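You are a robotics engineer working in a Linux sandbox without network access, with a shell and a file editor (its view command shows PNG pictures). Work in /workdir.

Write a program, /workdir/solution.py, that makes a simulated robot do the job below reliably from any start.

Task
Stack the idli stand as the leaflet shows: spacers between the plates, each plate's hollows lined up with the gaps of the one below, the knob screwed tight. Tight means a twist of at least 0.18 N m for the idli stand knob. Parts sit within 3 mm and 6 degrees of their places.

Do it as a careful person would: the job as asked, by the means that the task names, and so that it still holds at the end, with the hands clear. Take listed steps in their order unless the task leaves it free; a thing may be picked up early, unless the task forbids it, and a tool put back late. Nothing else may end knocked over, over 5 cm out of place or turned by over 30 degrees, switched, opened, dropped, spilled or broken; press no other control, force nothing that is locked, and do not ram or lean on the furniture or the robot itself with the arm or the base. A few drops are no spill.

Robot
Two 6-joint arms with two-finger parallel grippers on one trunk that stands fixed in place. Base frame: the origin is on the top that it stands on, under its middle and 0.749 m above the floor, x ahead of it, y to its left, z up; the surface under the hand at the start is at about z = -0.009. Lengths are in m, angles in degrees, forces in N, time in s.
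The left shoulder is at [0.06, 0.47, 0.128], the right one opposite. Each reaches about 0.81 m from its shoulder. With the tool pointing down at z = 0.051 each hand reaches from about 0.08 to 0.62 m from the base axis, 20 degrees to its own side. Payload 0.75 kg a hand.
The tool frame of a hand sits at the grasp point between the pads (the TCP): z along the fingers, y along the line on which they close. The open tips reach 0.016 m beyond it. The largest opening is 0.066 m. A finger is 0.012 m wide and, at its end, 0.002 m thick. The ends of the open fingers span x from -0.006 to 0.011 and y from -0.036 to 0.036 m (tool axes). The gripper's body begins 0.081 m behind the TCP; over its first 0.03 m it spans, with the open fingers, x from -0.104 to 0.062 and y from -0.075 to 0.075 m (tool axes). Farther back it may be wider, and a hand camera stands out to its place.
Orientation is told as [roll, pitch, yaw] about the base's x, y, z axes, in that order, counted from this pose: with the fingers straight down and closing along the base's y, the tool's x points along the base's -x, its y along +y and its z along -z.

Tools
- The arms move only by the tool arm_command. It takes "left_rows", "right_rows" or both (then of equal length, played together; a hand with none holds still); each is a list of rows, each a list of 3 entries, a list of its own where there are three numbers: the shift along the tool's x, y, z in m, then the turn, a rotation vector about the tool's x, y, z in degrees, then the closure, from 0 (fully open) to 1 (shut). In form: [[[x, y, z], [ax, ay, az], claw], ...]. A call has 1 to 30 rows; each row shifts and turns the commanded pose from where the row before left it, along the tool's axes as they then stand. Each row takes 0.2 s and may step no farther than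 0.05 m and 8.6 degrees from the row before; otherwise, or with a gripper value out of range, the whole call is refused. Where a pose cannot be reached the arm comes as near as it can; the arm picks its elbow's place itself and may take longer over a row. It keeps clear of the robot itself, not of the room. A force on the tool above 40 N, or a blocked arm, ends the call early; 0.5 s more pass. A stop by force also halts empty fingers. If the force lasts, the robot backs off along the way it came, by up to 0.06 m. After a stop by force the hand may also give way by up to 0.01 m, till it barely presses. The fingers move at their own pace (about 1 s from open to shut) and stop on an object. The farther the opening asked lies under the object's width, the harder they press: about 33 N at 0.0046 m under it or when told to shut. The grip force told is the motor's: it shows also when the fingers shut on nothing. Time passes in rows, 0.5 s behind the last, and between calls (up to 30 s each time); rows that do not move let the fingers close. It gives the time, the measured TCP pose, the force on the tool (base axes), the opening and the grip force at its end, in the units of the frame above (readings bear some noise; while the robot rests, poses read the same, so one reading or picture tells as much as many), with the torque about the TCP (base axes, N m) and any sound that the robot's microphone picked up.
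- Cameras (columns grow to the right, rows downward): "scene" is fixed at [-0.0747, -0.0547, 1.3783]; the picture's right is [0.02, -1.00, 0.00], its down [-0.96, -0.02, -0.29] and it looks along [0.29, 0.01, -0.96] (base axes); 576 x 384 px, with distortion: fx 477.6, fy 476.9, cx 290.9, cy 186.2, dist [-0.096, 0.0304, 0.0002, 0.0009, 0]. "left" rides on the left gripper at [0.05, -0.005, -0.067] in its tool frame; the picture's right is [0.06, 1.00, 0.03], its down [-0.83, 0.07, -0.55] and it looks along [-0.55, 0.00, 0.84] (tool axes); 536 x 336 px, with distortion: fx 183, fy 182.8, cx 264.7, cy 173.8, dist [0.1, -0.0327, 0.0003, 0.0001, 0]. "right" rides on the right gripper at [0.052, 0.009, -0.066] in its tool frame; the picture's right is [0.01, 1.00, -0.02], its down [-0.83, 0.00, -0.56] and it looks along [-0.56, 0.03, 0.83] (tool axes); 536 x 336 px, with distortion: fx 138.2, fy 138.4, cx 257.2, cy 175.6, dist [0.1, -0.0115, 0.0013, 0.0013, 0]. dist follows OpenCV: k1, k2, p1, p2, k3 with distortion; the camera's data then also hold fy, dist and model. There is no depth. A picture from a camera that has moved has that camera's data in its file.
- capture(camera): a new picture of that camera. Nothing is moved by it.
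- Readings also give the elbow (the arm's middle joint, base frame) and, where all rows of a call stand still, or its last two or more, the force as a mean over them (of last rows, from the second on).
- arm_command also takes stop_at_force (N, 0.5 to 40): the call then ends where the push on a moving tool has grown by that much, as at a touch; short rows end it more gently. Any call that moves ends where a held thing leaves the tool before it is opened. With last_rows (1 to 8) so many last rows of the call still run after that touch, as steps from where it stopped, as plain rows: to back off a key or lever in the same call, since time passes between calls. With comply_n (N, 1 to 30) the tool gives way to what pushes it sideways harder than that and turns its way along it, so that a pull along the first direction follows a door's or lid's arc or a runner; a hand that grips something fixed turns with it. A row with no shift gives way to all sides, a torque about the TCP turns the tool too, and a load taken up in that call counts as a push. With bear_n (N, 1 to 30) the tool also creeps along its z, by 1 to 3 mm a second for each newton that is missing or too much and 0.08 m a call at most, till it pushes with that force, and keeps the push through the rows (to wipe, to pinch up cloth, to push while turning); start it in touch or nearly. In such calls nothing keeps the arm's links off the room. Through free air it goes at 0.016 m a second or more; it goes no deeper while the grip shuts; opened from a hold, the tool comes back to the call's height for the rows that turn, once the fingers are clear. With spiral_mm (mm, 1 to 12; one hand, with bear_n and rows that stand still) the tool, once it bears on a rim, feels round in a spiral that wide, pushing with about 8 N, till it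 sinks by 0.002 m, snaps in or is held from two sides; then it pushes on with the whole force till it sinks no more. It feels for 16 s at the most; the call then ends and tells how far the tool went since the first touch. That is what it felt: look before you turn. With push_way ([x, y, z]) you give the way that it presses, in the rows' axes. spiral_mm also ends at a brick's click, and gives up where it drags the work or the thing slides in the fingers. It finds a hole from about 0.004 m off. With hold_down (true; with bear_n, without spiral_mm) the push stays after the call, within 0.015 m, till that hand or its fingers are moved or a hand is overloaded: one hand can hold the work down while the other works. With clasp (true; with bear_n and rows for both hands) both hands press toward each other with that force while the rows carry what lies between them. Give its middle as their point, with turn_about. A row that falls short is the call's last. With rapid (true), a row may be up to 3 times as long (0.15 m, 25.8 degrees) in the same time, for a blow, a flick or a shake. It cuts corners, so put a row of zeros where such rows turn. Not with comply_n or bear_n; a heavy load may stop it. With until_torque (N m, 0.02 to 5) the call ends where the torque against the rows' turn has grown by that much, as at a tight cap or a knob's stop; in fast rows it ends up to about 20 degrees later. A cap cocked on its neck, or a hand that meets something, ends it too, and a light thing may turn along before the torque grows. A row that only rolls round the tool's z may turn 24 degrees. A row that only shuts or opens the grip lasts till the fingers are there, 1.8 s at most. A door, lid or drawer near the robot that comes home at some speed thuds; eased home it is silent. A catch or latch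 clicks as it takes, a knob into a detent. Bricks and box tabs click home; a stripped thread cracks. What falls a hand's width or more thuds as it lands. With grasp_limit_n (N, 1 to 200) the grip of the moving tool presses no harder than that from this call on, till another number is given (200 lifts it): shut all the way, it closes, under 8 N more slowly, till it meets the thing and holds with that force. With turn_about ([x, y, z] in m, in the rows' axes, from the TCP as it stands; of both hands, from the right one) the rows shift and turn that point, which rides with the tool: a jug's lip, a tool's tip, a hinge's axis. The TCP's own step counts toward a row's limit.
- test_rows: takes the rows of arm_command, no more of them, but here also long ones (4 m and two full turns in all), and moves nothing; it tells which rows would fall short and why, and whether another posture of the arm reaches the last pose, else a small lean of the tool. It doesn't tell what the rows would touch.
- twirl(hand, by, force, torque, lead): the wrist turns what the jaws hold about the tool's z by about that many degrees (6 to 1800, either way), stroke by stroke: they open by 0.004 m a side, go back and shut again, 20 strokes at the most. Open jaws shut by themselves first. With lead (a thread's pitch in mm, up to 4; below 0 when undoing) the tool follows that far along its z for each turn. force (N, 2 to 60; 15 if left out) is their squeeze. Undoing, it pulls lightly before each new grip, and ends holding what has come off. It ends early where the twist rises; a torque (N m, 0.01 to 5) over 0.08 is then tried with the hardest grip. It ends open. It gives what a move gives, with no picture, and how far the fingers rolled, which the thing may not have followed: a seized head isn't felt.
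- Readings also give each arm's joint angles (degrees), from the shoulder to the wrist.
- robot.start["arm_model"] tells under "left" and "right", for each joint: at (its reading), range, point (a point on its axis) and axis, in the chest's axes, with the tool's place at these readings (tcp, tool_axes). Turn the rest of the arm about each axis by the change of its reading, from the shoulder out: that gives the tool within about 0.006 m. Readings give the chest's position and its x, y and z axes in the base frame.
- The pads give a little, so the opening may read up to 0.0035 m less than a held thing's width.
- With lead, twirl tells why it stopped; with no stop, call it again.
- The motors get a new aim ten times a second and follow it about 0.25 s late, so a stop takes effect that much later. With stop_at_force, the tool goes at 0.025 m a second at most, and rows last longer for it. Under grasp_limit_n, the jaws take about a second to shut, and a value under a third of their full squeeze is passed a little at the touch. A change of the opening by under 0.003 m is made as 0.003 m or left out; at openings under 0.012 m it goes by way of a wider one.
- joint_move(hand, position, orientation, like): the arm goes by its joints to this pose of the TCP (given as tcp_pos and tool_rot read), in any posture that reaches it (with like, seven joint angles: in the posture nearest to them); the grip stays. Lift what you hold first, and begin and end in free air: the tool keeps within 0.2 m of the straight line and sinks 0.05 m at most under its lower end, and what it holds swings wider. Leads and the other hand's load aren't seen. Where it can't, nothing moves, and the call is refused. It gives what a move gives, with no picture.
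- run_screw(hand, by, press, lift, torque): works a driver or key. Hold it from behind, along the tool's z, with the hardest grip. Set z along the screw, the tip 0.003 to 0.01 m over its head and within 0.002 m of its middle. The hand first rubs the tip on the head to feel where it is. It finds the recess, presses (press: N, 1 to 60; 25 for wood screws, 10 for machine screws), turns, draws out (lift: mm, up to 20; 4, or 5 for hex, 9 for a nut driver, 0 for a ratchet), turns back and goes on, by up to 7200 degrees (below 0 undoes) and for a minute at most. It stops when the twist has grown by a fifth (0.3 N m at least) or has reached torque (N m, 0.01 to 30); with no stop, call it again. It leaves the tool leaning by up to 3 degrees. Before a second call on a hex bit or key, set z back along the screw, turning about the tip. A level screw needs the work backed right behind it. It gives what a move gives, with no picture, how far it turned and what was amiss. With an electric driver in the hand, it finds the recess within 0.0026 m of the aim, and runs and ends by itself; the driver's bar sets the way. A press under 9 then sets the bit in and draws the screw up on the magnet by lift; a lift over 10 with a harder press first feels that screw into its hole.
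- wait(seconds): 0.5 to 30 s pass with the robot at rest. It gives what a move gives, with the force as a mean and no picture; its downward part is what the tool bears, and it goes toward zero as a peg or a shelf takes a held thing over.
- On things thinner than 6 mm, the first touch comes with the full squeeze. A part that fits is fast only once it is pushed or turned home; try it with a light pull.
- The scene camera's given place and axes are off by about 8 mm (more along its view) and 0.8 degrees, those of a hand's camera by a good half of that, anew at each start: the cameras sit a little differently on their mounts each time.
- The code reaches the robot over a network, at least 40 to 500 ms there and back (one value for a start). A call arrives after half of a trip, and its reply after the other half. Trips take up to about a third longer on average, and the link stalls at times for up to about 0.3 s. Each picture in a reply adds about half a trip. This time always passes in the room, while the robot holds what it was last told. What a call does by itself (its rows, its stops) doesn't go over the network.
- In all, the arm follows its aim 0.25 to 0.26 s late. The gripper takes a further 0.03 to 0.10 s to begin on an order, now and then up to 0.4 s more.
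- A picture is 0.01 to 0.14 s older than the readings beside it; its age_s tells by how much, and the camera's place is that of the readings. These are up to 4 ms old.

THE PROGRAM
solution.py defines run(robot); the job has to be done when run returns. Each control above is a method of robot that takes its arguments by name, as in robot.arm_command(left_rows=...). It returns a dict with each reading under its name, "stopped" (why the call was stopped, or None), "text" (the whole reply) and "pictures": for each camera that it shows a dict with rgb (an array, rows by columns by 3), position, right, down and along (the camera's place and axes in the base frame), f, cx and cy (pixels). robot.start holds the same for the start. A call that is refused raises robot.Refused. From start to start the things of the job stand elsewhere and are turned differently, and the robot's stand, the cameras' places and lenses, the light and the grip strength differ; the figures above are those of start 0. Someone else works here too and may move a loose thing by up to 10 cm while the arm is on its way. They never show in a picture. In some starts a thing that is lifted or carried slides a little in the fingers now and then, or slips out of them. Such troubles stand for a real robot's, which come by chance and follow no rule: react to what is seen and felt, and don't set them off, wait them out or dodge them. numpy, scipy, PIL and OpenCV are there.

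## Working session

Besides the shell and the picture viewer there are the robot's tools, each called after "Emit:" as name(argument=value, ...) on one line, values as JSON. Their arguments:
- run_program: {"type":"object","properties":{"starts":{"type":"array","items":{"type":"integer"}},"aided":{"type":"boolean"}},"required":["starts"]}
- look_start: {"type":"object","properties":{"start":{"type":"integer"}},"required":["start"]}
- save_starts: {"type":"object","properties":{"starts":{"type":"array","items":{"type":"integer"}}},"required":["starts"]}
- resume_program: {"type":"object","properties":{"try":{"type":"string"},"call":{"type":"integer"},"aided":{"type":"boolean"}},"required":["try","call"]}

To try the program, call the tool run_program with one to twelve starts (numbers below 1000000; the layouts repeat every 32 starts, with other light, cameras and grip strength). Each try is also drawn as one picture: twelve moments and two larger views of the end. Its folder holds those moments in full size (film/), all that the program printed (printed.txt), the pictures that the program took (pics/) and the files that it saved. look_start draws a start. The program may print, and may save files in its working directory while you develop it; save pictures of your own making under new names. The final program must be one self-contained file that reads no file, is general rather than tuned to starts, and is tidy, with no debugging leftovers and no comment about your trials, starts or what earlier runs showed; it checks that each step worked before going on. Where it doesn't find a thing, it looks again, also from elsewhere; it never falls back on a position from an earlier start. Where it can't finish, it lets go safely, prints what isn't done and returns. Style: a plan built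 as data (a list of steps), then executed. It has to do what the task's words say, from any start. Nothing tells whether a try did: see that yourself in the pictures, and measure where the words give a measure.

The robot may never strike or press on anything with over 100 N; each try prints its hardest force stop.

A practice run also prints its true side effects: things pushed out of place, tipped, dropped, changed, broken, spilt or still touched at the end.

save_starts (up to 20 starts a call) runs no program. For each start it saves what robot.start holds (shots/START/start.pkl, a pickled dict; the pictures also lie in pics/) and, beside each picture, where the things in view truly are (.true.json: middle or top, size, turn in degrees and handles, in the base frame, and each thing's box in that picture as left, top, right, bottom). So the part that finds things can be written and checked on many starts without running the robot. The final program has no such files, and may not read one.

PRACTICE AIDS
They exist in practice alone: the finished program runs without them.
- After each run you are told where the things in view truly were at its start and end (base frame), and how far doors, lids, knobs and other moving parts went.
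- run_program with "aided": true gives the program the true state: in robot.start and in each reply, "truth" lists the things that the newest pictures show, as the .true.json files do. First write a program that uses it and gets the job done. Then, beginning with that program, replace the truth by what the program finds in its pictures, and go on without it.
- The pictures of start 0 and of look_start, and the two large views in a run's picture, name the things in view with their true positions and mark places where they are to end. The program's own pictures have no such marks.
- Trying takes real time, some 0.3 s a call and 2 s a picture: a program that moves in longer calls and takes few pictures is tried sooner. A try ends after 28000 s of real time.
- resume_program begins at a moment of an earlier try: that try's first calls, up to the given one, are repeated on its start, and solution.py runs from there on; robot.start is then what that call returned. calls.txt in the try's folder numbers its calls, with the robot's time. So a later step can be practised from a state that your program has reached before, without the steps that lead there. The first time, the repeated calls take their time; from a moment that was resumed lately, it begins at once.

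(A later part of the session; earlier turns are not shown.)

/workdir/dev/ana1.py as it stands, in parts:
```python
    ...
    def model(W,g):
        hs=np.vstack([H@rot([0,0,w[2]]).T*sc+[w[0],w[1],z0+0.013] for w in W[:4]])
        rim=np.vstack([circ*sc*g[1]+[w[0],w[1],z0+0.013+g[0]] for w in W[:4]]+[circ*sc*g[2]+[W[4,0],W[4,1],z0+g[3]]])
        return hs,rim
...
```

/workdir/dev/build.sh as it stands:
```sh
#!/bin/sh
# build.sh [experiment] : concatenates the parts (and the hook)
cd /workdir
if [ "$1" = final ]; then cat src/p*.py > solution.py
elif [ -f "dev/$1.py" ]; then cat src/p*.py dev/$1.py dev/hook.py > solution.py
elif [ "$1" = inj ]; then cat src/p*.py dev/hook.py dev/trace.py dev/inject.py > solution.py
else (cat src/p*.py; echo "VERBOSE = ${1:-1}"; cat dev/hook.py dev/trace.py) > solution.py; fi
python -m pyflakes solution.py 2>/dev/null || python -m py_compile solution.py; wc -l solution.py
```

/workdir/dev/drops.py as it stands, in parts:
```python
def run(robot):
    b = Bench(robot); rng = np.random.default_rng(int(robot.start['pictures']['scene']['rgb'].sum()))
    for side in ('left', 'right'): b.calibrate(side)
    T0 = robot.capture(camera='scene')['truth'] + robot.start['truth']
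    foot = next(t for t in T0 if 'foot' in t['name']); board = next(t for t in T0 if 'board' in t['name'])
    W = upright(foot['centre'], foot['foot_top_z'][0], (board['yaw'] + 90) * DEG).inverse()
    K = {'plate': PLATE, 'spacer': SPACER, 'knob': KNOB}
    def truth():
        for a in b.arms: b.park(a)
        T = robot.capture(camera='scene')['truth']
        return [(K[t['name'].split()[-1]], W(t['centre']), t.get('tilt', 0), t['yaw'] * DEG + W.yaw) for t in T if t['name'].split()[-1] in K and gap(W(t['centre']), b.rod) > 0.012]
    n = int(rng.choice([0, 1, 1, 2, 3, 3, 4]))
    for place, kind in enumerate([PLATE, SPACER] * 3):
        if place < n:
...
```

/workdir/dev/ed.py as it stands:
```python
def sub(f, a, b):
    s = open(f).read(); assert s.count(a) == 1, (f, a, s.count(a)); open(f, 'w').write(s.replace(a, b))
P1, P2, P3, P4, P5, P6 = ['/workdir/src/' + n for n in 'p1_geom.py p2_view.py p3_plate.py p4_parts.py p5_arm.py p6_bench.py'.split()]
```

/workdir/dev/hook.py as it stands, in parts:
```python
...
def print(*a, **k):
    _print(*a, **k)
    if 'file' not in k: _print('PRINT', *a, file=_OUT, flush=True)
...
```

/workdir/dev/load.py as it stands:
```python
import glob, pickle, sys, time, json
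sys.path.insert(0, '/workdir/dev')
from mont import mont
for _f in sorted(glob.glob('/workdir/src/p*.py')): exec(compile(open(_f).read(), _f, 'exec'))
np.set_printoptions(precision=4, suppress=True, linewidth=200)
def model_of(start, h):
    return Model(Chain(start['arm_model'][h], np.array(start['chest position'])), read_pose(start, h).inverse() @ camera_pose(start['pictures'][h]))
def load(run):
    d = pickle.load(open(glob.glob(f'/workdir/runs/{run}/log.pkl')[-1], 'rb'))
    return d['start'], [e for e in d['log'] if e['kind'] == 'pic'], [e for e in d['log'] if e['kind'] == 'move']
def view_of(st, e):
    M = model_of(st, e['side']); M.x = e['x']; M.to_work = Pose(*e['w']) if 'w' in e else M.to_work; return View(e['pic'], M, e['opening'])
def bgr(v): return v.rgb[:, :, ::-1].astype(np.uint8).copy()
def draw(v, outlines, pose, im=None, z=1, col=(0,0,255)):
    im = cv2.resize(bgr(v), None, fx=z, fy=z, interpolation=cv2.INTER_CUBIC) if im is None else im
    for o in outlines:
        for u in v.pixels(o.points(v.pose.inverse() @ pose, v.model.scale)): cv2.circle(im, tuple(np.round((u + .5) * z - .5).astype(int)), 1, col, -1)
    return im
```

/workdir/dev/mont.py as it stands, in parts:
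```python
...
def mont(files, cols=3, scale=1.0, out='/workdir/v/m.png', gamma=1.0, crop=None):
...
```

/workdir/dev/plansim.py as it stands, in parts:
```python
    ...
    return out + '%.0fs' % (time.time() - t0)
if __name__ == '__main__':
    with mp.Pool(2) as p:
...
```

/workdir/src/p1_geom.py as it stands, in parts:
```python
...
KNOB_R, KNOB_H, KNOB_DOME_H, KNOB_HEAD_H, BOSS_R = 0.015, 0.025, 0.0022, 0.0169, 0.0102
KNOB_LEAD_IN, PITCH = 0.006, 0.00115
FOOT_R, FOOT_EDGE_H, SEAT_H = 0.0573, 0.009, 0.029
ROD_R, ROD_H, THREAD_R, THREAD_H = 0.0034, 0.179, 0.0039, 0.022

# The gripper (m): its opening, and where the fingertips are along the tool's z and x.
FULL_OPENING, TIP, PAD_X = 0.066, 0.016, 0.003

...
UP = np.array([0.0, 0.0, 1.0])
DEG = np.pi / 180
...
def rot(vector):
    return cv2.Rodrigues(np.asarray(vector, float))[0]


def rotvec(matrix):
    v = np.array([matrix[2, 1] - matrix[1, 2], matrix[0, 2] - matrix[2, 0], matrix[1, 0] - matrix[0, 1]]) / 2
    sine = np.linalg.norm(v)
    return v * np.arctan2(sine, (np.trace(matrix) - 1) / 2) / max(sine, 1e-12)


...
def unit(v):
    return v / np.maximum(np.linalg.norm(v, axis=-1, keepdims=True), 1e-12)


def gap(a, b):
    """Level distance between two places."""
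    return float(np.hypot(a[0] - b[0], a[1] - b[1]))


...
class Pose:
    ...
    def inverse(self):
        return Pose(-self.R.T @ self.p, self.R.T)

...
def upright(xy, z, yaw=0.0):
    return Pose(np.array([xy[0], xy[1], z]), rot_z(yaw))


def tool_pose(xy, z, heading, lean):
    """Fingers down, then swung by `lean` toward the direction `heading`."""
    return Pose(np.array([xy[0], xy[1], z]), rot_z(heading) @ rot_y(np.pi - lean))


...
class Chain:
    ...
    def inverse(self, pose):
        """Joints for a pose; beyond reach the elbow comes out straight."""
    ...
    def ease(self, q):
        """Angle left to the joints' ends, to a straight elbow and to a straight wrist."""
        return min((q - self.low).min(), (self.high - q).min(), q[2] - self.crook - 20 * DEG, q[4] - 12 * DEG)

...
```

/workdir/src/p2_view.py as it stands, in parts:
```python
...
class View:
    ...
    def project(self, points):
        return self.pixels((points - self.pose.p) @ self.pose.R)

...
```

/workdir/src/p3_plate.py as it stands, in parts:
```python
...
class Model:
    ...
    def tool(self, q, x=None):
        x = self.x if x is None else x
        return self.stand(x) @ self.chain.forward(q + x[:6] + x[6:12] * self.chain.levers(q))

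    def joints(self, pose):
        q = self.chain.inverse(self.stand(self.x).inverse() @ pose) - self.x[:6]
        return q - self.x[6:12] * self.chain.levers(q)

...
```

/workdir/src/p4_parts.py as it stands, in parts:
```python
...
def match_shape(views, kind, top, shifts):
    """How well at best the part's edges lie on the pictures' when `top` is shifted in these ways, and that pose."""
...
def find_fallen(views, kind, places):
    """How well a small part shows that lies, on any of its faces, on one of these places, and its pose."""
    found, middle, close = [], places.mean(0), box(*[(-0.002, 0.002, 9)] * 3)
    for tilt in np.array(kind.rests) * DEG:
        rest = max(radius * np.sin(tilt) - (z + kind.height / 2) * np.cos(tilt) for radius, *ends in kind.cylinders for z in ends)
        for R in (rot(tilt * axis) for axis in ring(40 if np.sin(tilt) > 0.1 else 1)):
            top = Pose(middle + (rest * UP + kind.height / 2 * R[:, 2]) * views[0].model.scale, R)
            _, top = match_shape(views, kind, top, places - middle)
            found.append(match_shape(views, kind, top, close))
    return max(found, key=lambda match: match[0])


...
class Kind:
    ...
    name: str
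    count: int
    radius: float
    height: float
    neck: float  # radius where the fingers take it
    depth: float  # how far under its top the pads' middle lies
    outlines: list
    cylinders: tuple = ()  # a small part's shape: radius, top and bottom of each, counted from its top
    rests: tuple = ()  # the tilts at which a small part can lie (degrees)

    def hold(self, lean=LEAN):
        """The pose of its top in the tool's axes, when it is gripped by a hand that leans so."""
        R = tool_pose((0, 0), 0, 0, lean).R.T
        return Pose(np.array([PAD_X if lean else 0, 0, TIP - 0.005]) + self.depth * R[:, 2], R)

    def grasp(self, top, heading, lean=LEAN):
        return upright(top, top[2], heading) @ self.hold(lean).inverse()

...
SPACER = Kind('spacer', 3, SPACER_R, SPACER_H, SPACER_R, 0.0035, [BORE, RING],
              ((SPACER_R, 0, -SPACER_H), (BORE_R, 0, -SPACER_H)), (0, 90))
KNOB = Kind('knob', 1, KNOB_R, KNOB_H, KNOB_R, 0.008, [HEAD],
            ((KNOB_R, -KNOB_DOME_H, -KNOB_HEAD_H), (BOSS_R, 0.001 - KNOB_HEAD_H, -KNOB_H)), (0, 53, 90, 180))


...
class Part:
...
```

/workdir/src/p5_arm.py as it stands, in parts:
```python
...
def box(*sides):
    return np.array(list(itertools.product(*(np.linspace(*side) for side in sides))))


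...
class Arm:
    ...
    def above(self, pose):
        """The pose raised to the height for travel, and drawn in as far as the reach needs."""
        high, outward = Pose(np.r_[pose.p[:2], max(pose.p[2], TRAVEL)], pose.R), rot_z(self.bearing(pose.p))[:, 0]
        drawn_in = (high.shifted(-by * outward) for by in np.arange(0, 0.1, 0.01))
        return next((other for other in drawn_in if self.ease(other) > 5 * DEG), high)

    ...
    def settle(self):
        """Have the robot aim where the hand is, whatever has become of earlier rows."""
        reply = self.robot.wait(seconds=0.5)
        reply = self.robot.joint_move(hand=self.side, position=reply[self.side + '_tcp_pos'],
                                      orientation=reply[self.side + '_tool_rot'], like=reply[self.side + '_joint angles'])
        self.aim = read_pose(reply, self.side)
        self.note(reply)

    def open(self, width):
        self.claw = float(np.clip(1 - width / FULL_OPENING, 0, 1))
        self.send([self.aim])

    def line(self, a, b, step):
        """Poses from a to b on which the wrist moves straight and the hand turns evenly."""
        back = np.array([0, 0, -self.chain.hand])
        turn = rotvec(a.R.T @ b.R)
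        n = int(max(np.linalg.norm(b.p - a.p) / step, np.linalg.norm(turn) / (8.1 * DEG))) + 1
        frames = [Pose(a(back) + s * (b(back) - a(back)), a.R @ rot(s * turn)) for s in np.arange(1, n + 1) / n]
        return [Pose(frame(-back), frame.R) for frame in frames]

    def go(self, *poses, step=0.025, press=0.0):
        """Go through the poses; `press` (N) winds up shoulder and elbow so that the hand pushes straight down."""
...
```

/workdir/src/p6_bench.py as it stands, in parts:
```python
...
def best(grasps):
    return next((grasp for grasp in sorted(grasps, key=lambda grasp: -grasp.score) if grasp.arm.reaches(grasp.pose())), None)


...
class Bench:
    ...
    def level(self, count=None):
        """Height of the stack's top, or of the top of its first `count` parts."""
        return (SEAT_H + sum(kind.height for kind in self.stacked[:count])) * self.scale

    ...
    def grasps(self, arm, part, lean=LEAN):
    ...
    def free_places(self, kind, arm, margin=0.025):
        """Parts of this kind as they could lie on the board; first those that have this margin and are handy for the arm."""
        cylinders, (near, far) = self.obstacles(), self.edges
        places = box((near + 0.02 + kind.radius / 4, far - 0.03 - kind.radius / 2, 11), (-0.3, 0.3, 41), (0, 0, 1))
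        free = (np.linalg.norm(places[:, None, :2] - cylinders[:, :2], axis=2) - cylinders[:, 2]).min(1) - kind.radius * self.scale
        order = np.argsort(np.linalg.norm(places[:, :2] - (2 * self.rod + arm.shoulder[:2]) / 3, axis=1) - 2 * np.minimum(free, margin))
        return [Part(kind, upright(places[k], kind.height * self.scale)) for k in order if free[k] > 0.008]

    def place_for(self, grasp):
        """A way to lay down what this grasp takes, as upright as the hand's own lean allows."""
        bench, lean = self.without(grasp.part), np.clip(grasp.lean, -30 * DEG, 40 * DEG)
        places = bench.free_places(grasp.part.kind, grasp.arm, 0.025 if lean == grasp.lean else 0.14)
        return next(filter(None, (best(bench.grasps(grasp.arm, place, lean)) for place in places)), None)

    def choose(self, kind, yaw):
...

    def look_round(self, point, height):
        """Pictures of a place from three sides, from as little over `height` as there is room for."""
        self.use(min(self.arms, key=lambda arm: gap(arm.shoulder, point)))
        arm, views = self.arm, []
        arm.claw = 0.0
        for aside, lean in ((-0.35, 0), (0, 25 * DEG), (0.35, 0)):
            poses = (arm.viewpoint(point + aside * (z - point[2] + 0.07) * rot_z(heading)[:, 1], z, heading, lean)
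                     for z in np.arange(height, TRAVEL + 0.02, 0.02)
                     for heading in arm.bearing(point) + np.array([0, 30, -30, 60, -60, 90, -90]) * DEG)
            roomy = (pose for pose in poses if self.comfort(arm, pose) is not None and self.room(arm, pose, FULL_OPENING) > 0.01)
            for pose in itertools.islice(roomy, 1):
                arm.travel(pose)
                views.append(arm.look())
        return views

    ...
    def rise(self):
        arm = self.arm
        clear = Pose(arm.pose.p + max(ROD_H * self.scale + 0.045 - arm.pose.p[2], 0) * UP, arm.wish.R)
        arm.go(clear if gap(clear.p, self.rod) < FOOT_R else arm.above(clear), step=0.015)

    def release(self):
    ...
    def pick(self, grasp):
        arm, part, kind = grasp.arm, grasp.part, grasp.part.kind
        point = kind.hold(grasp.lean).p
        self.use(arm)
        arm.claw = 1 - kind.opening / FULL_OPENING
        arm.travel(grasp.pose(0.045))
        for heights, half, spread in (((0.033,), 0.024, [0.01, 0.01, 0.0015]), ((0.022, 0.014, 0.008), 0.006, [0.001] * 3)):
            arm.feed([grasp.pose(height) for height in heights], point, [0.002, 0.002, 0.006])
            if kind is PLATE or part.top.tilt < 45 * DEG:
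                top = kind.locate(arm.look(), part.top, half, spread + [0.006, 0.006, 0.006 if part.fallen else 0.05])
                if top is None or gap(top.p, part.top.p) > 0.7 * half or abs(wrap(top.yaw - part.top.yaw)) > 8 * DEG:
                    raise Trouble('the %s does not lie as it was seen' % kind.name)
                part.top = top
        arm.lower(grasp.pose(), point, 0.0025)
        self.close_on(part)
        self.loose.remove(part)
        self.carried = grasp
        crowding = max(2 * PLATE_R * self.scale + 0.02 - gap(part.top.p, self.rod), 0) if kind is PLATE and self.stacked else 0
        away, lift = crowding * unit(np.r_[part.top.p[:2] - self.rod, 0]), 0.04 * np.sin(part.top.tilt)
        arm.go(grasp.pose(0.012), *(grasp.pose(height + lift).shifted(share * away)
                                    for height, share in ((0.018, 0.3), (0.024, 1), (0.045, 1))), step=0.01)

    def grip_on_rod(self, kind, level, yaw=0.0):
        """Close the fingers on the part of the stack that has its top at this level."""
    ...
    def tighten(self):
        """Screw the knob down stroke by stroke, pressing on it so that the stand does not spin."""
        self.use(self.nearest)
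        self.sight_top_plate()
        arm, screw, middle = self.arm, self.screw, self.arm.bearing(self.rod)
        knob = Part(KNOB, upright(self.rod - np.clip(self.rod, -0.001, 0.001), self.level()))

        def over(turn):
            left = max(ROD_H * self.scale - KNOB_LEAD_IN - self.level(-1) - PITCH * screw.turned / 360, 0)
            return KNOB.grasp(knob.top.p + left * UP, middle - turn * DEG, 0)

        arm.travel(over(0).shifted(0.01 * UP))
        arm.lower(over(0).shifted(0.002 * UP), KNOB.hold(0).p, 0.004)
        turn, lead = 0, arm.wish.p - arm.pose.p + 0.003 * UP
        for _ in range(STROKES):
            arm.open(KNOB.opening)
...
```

```bash
cd /workdir && cp -r src old/src_033 && cat dev/fal.py; grep -n "find_fallen\|LIES" runs/033_start114/trace.txt | cut -c1-150; for r in runs/030_* runs/031_* runs/032_*; do grep -H "LIES.*knob" $r/trace.txt | cut -c1-150; done
```

```text
exec(open('/workdir/dev/load.py').read())
EDGE_C=float(sys.argv[1]); ims=[]; rng=np.random.default_rng(1)
for d in sorted(glob.glob('/workdir/runs/0[23]*/cases.pkl')):
    st,P,M=load(d.split('/')[-2])
    for c in pickle.load(open(d,'rb')):
        if c['kind']=='plate' or c['c'][2]<-0.1: continue
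        kind={'spacer':SPACER,'knob':KNOB}[c['kind']]; V=[view_of(st,e) for e in P[c['marks'][2]:c['marks'][3]]]
        if not V: print('no views',c['c']); continue
        g=np.r_[c['c'][:2]+rng.uniform(-.006,.006,2), c['c'][2]-0.007 if c['c'][2]>0.03 else 0]; t=time.time()
        s,top=find_fallen(V,kind,g); mid=top([0,0,-kind.height/2])
        others=[find_fallen(V,kind,g+o)[0] for o in ring(4,0.05)]; wrong=find_fallen(V,KNOB if kind is SPACER else SPACER,g)[0]
        print(d[-21:-10],c['kind'],len(V),(c['c']*1000).round(),c['tilt'],'-> err',((mid-c['c'])*1000).round(1),'tilt %.0f score %.2f'%(top.tilt/DEG,s),'elsewhere',np.round(others,2),'other kind %.2f'%wrong)
        for v in V:
            im=cv2.resize(bgr(v),None,fx=2,fy=2,interpolation=cv2.INTER_CUBIC)
            for u in v.project(top(creases(np.array(kind.cylinders)*v.model.scale,top.inverse()(v.pose.p))[0])): im[tuple(np.clip((u[::-1]*2+1).astype(int),0,670))]=(0,0,255)
            u=(v.project(mid)*2).astype(int); ims.append(cv2.copyMakeBorder(im,70,70,70,70,cv2.BORDER_CONSTANT)[u[1]:u[1]+140,u[0]:u[0]+140])
mont(ims,9,1,gamma=0.7)
681:! LIES []
723:  < find_fallen (0.6476, <[-79.7 -96.2  22.5] y0.0 t0.0>) views 3
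740:! LIES []
782:  < find_fallen (0.6817, <[-80.  -96.3  22.5] y0.0 t0.0>) views 3
799:! LIES []
841:  < find_fallen (0.6661, <[-80.  -96.6  22.5] y0.0 t0.0>) views 3
858:! LIES []
900:  < find_fallen (0.6749, <[ -84.3 -101.8   19.7] y0.0 t53.0>) views 3
971:  < find_fallen (0.7211, <[ -81.1 -144.    24.7] y0.0 t53.0>) views 3
1050:! LIES []
runs/030_start100/trace.txt:! LIES [('knob', [0.224, -0.323, 0.017], 180)]
runs/030_start100/trace.txt:! LIES [('knob', [0.176, -0.169, 0.02], 90)]
runs/030_start100/trace.txt:! LIES [('knob', [0.176, -0.169, 0.02], 90)]
runs/030_start100/trace.txt:! LIES [('knob', [0.176, -0.169, 0.02], 90)]
runs/030_start100/trace.txt:! LIES [('knob', [0.176, -0.169, 0.02], 90)]
runs/030_start103/trace.txt:! LIES [('plate', [0.319, -0.06, 0.17], 180), ('knob', [0.245, -0.256, 0.028], 53)]
runs/030_start103/trace.txt:! LIES [('plate', [0.319, -0.06, 0.17], 180), ('knob', [0.245, -0.256, 0.028], 53)]
runs/030_start103/trace.txt:! LIES [('plate', [0.319, -0.06, 0.17], 180), ('knob', [0.245, -0.256, 0.028], 53)]
runs/030_start103/trace.txt:! LIES [('plate', [0.319, -0.06, 0.17], 180), ('knob', [0.245, -0.256, 0.028], 53)]
runs/030_start103/trace.txt:! LIES [('plate', [0.319, -0.06, 0.17], 180), ('knob', [0.245, -0.256, 0.028], 53)]
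runs/031_start101/trace.txt:! LIES [('knob', [0.216, -0.246, 0.019], 90)]
runs/031_start103/trace.txt:! LIES [('plate', [0.32, -0.059, 0.17], 180), ('knob', [0.215, -0.271, 0.028], 53)]
```

```bash
cd /workdir && cat > dev/kfal.py <<'E'
exec(open('/workdir/dev/load.py').read())
import os
def cases():
    if os.path.exists('/tmp/kcases.pkl'): return pickle.load(open('/tmp/kcases.pkl','rb'))
    out=[]
    for d in sorted(glob.glob('/workdir/runs/0[23]*/log.pkl')):
        run=d.split('/')[-2]
        if run<'027': continue
        try: st,P,M=load(run)
        except Exception as e: print(run,e); continue
        st={k:v for k,v in st.items()}
        st['pictures']={k:{a:b for a,b in v.items() if a!='rgb'} for k,v in st['pictures'].items()}
        G=[]
        for k,e in enumerate(P):
            if 'look_round' in e['by'] and 'search_plates/look' not in e['by']:
                if G and G[-1][-1]==k-1 and len(G[-1])<3: G[-1].append(k)
                else: G.append([k])
        for g in G: out.append((run,g,st,[P[k] for k in g]))
    pickle.dump(out,open('/tmp/kcases.pkl','wb')); return out
def each():
  for run,g,st,E in cases():
    V=[view_of(st,e) for e in E]
    if len(V)<2: continue
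    foot=next(t for t in st['truth'] if 'foot' in t['name']); W=upright(foot['centre'],foot['foot_top_z'][0],(foot['yaw']+90)*DEG).inverse()
    T=[t for t in (E[1]['truth'] or []) if t['name'].split()[-1] in ('knob','spacer')]
    if not T: continue
    t=min(T,key=lambda t:sum(np.linalg.norm(v.project(W(t['centre']))-v.centre) for v in V))
    yield run,g,V,{'spacer':SPACER,'knob':KNOB}[t['name'].split()[-1]],W(t['centre']),t['tilt']
if __name__=='__main__':
  ims=[]
  for run,g,V,kind,c,tilt in each():
    if kind is not KNOB: continue
    ground=np.r_[c[:2],0 if c[2]<0.024 else c[2]-0.012]
    R=[find_fallen(V,replace(kind,rests=(r,)),ground+box((-0.016,0.016,23),(-0.016,0.016,23),(-0.012,0,5))) for r in kind.rests]
    print(run,g,(c*1000).round(),'true',tilt,np.round([r[0] for r in R],2),'mid z',[round(1000*Part(kind,r[1]).middle[2]) for r in R])
    for v in V:
        im=cv2.resize(bgr(v),None,fx=2,fy=2,interpolation=cv2.INTER_CUBIC)
        u=np.clip((v.project(c)*2).astype(int),0,[1070,670]); ims.append(cv2.copyMakeBorder(im,70,70,70,70,cv2.BORDER_CONSTANT)[u[1]:u[1]+140,u[0]:u[0]+140])
    ims+=[ims[-1]*0]*(3-len(V))
  mont(ims,9,1,gamma=0.6)
E
python dev/kfal.py
```

```text
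028_start33 [84, 85, 86] [-243.   74.    1.] true 180 [0.44 0.36 0.3  0.54] mid z [-1, 3, 2, 1]
029_start93 [174, 175, 176] [ -70. -192.   13.] true 0 [0.67 0.59 0.36 0.37] mid z [13, 17, 12, 12]
030_start100 [203, 204, 205] [ -58. -288.   13.] true 180 [0.55 0.5  0.31 0.51] mid z [5, 11, 12, 12]
030_start100 [222, 223, 224] [ -95. -131.   16.] true 90 [0.41 0.4  0.48 0.19] mid z [11, 13, 14, 11]
030_start100 [241, 242, 243] [ -95. -131.   16.] true 90 [0.4  0.39 0.44 0.16] mid z [12, 14, 13, 3]
030_start100 [260, 261, 262] [ -95. -131.   16.] true 90 [0.42 0.41 0.45 0.19] mid z [14, 15, 13, 12]
030_start100 [279, 280, 281] [ -95. -131.   16.] true 90 [0.41 0.4  0.48 0.19] mid z [13, 15, 15, 12]
030_start100 [298, 299, 300] [ -95. -131.   16.] true 90 [0.41 0.4  0.47 0.14] mid z [14, 16, 15, 0]
030_start103 [152, 153, 154] [ -58. -201.   17.] true 53 [0.36 0.52 0.34 0.25] mid z [-1, 18, 8, 9]
030_start103 [176, 177, 178] [ -58. -201.   17.] true 53 [0.39 0.53 0.35 0.28] mid z [-1, 18, 10, 6]
030_start103 [200, 201, 202] [ -58. -201.   17.] true 53 [0.39 0.52 0.35 0.24] mid z [1, 18, 8, -1]
030_start103 [225, 226, 227] [ -58. -201.   17.] true 53 [0.37 0.54 0.33 0.25] mid z [0, 18, 8, 6]
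030_start103 [249, 250, 251] [ -58. -201.   17.] true 53 [0.37 0.51 0.33 0.26] mid z [2, 18, 8, 8]
031_start100 [172, 173, 174] [ -65. -182.   13.] true 0 [0.54 0.52 0.35 0.32] mid z [8, 13, 12, 10]
031_start101 [179, 180, 181] [  11. -127.   12.] true 0 [0.54 0.54 0.34 0.3 ] mid z [10, 14, 16, 4]
031_start101 [198, 199, 200] [ -81. -167.   16.] true 53 [0.36 0.5  0.37 0.22] mid z [-2, 17, 13, 12]
031_start101 [217, 218, 219] [ -79. -119.   12.] true 0 [0.52 0.5  0.33 0.26] mid z [11, 15, 16, 9]
031_start101 [242, 243, 244] [ -80. -150.   16.] true 90 [0.43 0.44 0.5  0.27] mid z [10, 15, 17, 12]
031_start101 [261, 262, 263] [ -73. -226.   12.] true 0 [0.6  0.51 0.32 0.21] mid z [12, 15, 14, -3]
031_start103 [154, 155, 156] [ -86. -218.   17.] true 53 [0.43 0.63 0.29 0.27] mid z [7, 18, 16, 8]
031_start103 [173, 174, 175] [ -68. -200.   13.] true 0 [0.36 0.3  0.16 0.19] mid z [14, 19, 9, 9]
031_start103 [176, 177, 178] [ -68. -200.   13.] true 0 [0.59 0.47 0.23 0.22] mid z [15, 17, 6, 6]
031_start103 [182, 183, 184] [ -68. -200.   13.] true 0 [0. 0. 0. 0.] mid z [-1, 3, 2, -4]
031_start103 [202, 203, 204] [ -68. -200.   13.] true 0 [0.63 0.57 0.36 0.38] mid z [12, 17, 17, 9]
032_start109 [135, 136, 137] [ -79. -148.   12.] true 0 [0.59 0.54 0.34 0.31] mid z [11, 12, 16, 6]
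032_start109 [166, 167, 168] [ -78. -148.   12.] true 0 [0.53 0.5  0.35 0.32] mid z [9, 13, 17, 9]
032_start109 [185, 186, 187] [ -81. -151.   15.] true 54 [0.41 0.44 0.33 0.24] mid z [10, 14, 13, 9]
032_start109 [204, 205, 206] [ -78. -149.   12.] true 0 [0.58 0.51 0.37 0.31] mid z [10, 11, 17, 12]
032_start112 [112, 113, 114] [ -84. -140.   13.] true 0 [0.63 0.63 0.4  0.39] mid z [8, 13, 11, 5]
032_start112 [131, 132, 133] [ -84. -150.   16.] true 53 [0.44 0.57 0.41 0.29] mid z [0, 17, 13, 9]
032_start112 [150, 151, 152] [ -82. -133.   13.] true 0 [0.61 0.64 0.42 0.36] mid z [9, 14, 16, 9]
033_start114 [109, 110, 111] [-79. -96.  12.] true 0 [0.65 0.65 0.41 0.37] mid z [10, 14, 14, 11]
033_start114 [129, 130, 131] [-79. -96.  12.] true 0 [0.68 0.67 0.41 0.35] mid z [10, 15, 13, -1]
033_start114 [149, 150, 151] [-79. -96.  12.] true 0 [0.66 0.65 0.41 0.35] mid z [8, 14, 13, -1]
033_start114 [169, 170, 171] [-79. -96.  12.] true 0 [0.66 0.67 0.43 0.36] mid z [10, 12, 12, -2]
033_start114 [188, 189, 190] [ -83. -133.   15.] true 53 [0.58 0.72 0.36 0.29] mid z [13, 17, 15, 6]
033_start114 [207, 208] [ -83. -148.   12.] true 0 [0.7  0.66 0.43 0.34] mid z [12, 14, 15, -4]
033_start114 [225, 226] [ -83. -148.   12.] true 0 [0.69 0.64 0.41 0.36] mid z [11, 14, 16, 10]
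```

View /workdir/v/m.png

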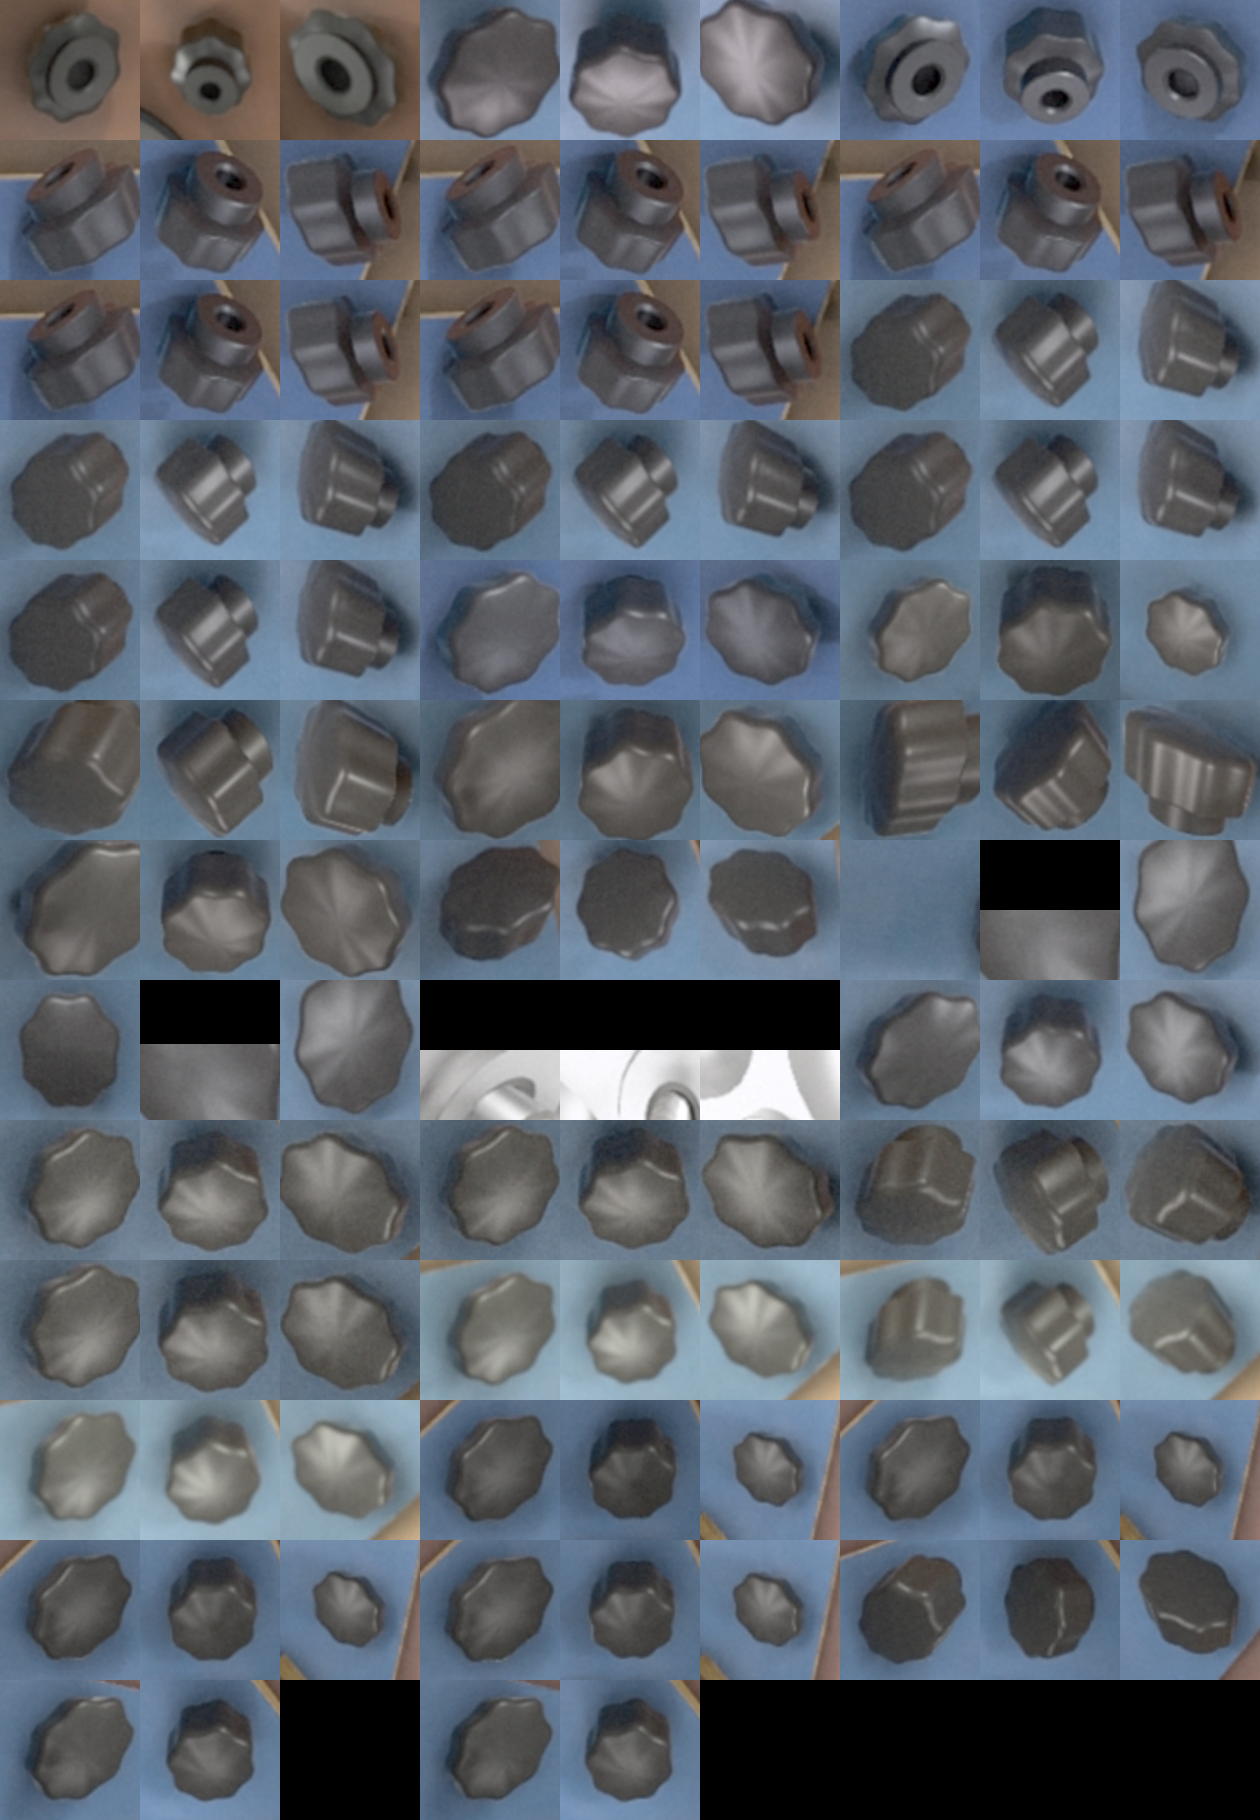

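```bash
cd /workdir && cat > /tmp/e1.py <<'E'
exec(open('/workdir/dev/ed.py').read())
# 1 lean in tighten
sub(P1, '''# The gripper (m): its opening, and where the fingertips are along the tool's z and x.
FULL_OPENING, TIP, PAD_X = 0.066, 0.016, 0.003''', '''# The gripper (m): its opening, the fingertips' place along the tool's z, and that of the pads' middle.
FULL_OPENING, TIP, PAD_X, PAD_Z = 0.066, 0.016, 0.003, 0.011''')
sub(P4, 'TIP - 0.005]', 'PAD_Z]')
sub(P6, '''        def over(turn):
            left = max(ROD_H * self.scale - KNOB_LEAD_IN - self.level(-1) - PITCH * screw.turned / 360, 0)
            return KNOB.grasp(knob.top.p + left * UP, middle - turn * DEG, 0)
''', '''        highest = (ROD_H + KNOB_H) * self.scale - KNOB_LEAD_IN
        lean = max(np.arange(9) * DEG, key=lambda lean: min(arm.ease(tool_pose(self.rod, highest, middle, lean)), 2 * DEG))

        def over(turn):
            top = max(highest - PITCH * screw.turned / 360, self.level())
            return tool_pose(knob.top.p, top - KNOB.depth, middle, lean) @ upright((0, 0), -PAD_Z, turn * DEG)
''')
sub(P6, '''0.001), self.level()))

        highest''', '''0.001), self.level()))
        highest''')
# 2 long way round
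sub(P5, '''        """Poses from a to b on which the wrist moves straight and the hand turns evenly."""
        back = np.array([0, 0, -self.chain.hand])
        turn = rotvec(a.R.T @ b.R)
''', '''        """Poses from a to b on which the wrist moves straight and the hand turns evenly, the way its joints allow."""
        back = np.array([0, 0, -self.chain.hand])
        turn = rotvec(a.R.T @ b.R)
        if np.linalg.norm(turn) > 20 * DEG:
            midway = self.model.tool((self.model.joints(a) + self.model.joints(b)) / 2)
            if np.trace(midway.R.T @ a.R @ rot(turn / 2)) < 1:
                turn -= 2 * np.pi * unit(turn)
''')
# 3 resync
sub(P6, '''        arm.go(clear if gap(clear.p, self.rod) < FOOT_R else arm.above(clear), step=0.015)
''', '''        if gap(clear.p, self.rod) < FOOT_R:
            arm.go(clear, step=0.015)
        else:
            arm.go(arm.above(clear))
            arm.settle()
''')
sub(P6, '''((0.018, 0.3), (0.024, 1), (0.045, 1))), step=0.01)
''', '''((0.018, 0.3), (0.024, 1), (0.045, 1))), step=0.01)
        self.rise()
''')
# 4 places
sub(P6, '''        order = np.argsort(np.linalg.norm(places[:, :2] - (2 * self.rod + arm.shoulder[:2]) / 3, axis=1) - 2 * np.minimum(free, margin))
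''', '''        remote = np.linalg.norm(places[:, :2] - (2 * self.rod + arm.shoulder[:2]) / 3, axis=1)
        reach = np.linalg.norm(places[:, :2] - arm.shoulder[:2], axis=1)
        order = np.argsort(remote - 2 * np.minimum(free, margin) - 2 * np.minimum(reach, 0.24))
''')
sub(P6, '''        return next(filter(None, (best(bench.grasps(grasp.arm, place, lean)) for place in places)), None)
''', '''        lays = filter(None, (list(bench.grasps(grasp.arm, place, lean)) for place in places[::2]))
        return best(itertools.chain(*itertools.islice(lays, 12)))
''')
# 5 poses of a fallen knob
sub(P4, '''    for tilt in np.array(kind.rests) * DEG:
''', '''    for tilt, allowance in np.array(kind.rests) * [DEG, 1]:
''')
sub(P4, '''            found.append(match_shape(views, kind, top, close))
''', '''            score, top = match_shape(views, kind, top, close)
            found.append((score * allowance, top))
''')
sub(P4, '''    rests: tuple = ()  # the tilts at which a small part can lie (degrees)''', '''    rests: tuple = ()  # the tilts at which it can lie (degrees), each with a factor for how faint its edges then are''')
sub(P4, '(0, 90))', '((0, 1), (90, 1)))')
sub(P4, ''', -KNOB_H)), (0, 53, 90, 180))''', ''', -KNOB_H)),
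            ((0, 1), (53, 0.9), (90, 1.08), (180, 1.2)))''')
sub(P6, '''            for pose in itertools.islice(roomy, 1):''', '''            for pose in itertools.islice(filter(arm.reaches, roomy), 1):''')
E
python /tmp/e1.py && sh dev/build.sh 1 && python dev/plansim.py 1 | cut -c1-170
```

```text
1710 solution.py
 0 L0.57 R0.50 Pl2.3 Sl2.4 Pl2.4 Sl2.4 Pr3.8 Sr3.7 Pr3.8 Kr3.8 2s
 1 L0.59 R0.49 Pl2.1 Sr2.3 Pl1.7 Sl2.1 Pr3.8 Sr3.8 Pr3.8 Kr3.8 2s
 2 L0.54 R0.51 Pl3.1 Sl3.2 Pl3.1 Sl3.2 Pr3.7 Sr3.3 Pr3.5 Kr3.8 2s
 3 L0.56 R0.52 Pl2.7 Sl2.7 Pl2.7 Sl2.8 Pr3.6 Sr3.5 Pr3.4 Kr3.5 2s
 4 L0.54 R0.48 Pl3.0 Sl3.0 Pl3.1 Sl3.1 Pr3.8 Sr3.8 Pr3.8 Kr3.8 2s
 5 L0.61 R0.44 Pr2.2 Sr3.2 Pr3.8 Sr3.0 Pr3.8 Sr3.6 [l -2,30>-6,18 1.8 5.0] Pr3.1 Kr3.8 16s
 6 L0.64 R0.43 Pr2.1 Sr2.9 Pr3.7 Sr3.2 Pr3.9 Sr3.8 [l -1,29>-6,18 1.8 5.0] Pr3.1 Kr3.8 15s
 7 L0.59 R0.48 Pr1.2 Sr2.3 Pr3.8 Sr1.7 Pr3.9 Sr3.8 [l -1,32>-6,18 1.8 3.9] Pr2.1 Kr3.8 14s
 8 L0.68 R0.37 Pr2.0 Sr3.6 Pr3.3 Sr3.2 Pr3.8 Sr3.2 Pr2.2 Kr3.8 2s
 9 L0.61 R0.45 Pr1.4 Sr3.1 Pr3.6 Sr2.4 Pr3.7 Sr3.2 [l -1,30>-6,18 1.8 4.3] Pr2.5 Kr3.8 15s
10 L0.62 R0.43 Pr2.1 Sr3.3 Pr3.8 Sr3.0 Pr3.8 Sr3.8 [l -1,30>-6,18 1.8 5.0] Pr3.2 Kr3.8 17s
11 L0.67 R0.38 Pr2.0 Sr3.7 Pr3.2 Sr3.2 Pr3.6 Sr3.1 Pr3.8 Kr3.8 2s
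12 L0.59 R0.48 Pl2.1 Sl2.1 Pl2.0 Sl2.1 Pr3.8 Sr3.1 Pr3.9 Kr3.8 2s
13 L0.56 R0.52 Pl2.6 Sl2.6 Pl2.7 Sl2.6 Pr3.5 Sr3.3 Pr3.4 Kr3.5 2s
14 L0.65 R0.42 Pr1.6 Sr3.4 Pr2.3 Sr3.0 Pr3.6 Sr3.7 Pr3.8 Kr3.8 2s
15 L0.54 R0.49 Pl3.2 Sl3.1 Pl3.1 Sl3.1 Pr3.6 Sr3.1 Pr3.8 Kr3.8 2s
16 L0.61 R0.47 Pr1.9 Sr2.8 Pr3.8 Sr2.1 Pr3.8 Sr3.2 [l 0,30>-6,18 1.8 4.2] Pr2.4 Kr3.8 15s
17 L0.53 R0.48 Pl3.2 Sl3.3 Pl3.2 Sl3.3 Pr3.7 Sr3.6 Pr3.8 Kr3.8 2s
18 L0.69 R0.36 Pr2.0 Sr3.5 Pr3.4 Sr3.0 Pr3.6 Sr3.3 Pr2.3 Kr2.3 2s
19 L0.68 R0.38 Pr1.9 Sr3.6 Pr3.4 Sr3.2 Pr3.8 Sr3.8 Pr2.2 Kr3.8 2s
20 L0.53 R0.48 Pl3.3 Sl3.3 Pl3.3 Sl3.4 Pr3.8 Sr3.5 Pr3.6 Kr3.8 2s
21 L0.56 R0.52 Pl2.6 Sl2.8 Pl2.8 Sl2.8 Pr3.3 Sr3.1 Pr3.4 Kr3.5 2s
22 L0.66 R0.39 Pr1.9 Sr3.6 Pr2.8 Sr3.4 Pr3.5 Sr3.8 Pr3.9 Kr3.8 2s
23 L0.62 R0.47 Pr1.6 Sr2.6 Pr3.7 Sr1.7 Pr3.8 Sr3.3 [l -1,30>-2,18 1.8 4.1] Pr2.2 Kr3.8 16s
24 L0.58 R0.48 Pl2.1 Sr2.6 Pl2.2 Sr2.3 Pr3.6 Sr3.8 Pr3.8 Kr3.8 2s
25 L0.62 R0.47 Pr1.9 Sr2.7 Pr3.8 Sr1.9 Pr3.8 Sr3.8 [l -3,32>-6,19 1.8 4.1] Pr2.3 Kr3.8 15s
26 L0.62 R0.46 Pr1.9 Sr2.3 Pr3.8 Sr2.0 Pr3.8 Sr3.8 [l 0,29>-6,19 1.8 4.1] Pr2.4 Kr3.8 17s
27 L0.62 R0.43 Pr2.4 Sr3.2 Pr3.8 Sr2.9 Pr3.8 Sr3.8 [l -1,31>-6,18 1.8 5.1] Pr3.3 Kr3.8 18s
28 L0.67 R0.39 Pr2.1 Sr3.6 Pr3.0 Sr3.1 Pr3.6 Sr3.8 Pr3.5 Kr3.8 3s
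29 L0.71 R0.38 Pr2.1 Sr3.6 Pr3.3 Sr3.4 Pr3.3 Sr3.6 Pr3.7 Kr3.9 3s
30 L0.58 R0.49 Pl2.3 Sr2.6 Pl2.4 Sl2.4 Pr3.8 Sr3.5 Pr3.8 Kr3.8 3s
31 L0.53 R0.49 Pl3.4 Sl3.3 Pl3.3 Sl3.3 Pr3.8 Sr3.8 Pr3.8 Kr3.8 2s
```

```bash
cd /workdir && python - <<'E'
exec(open('/workdir/dev/ed.py').read())
sub(P6,'middle, lean)), 2 * DEG))','middle, lean)), 7 * DEG))')
E
sh dev/build.sh 1; df -h /workdir | tail -1
```

```text
1710 solution.py
/dev/vda        252G  9.1G   73G  12% /
```

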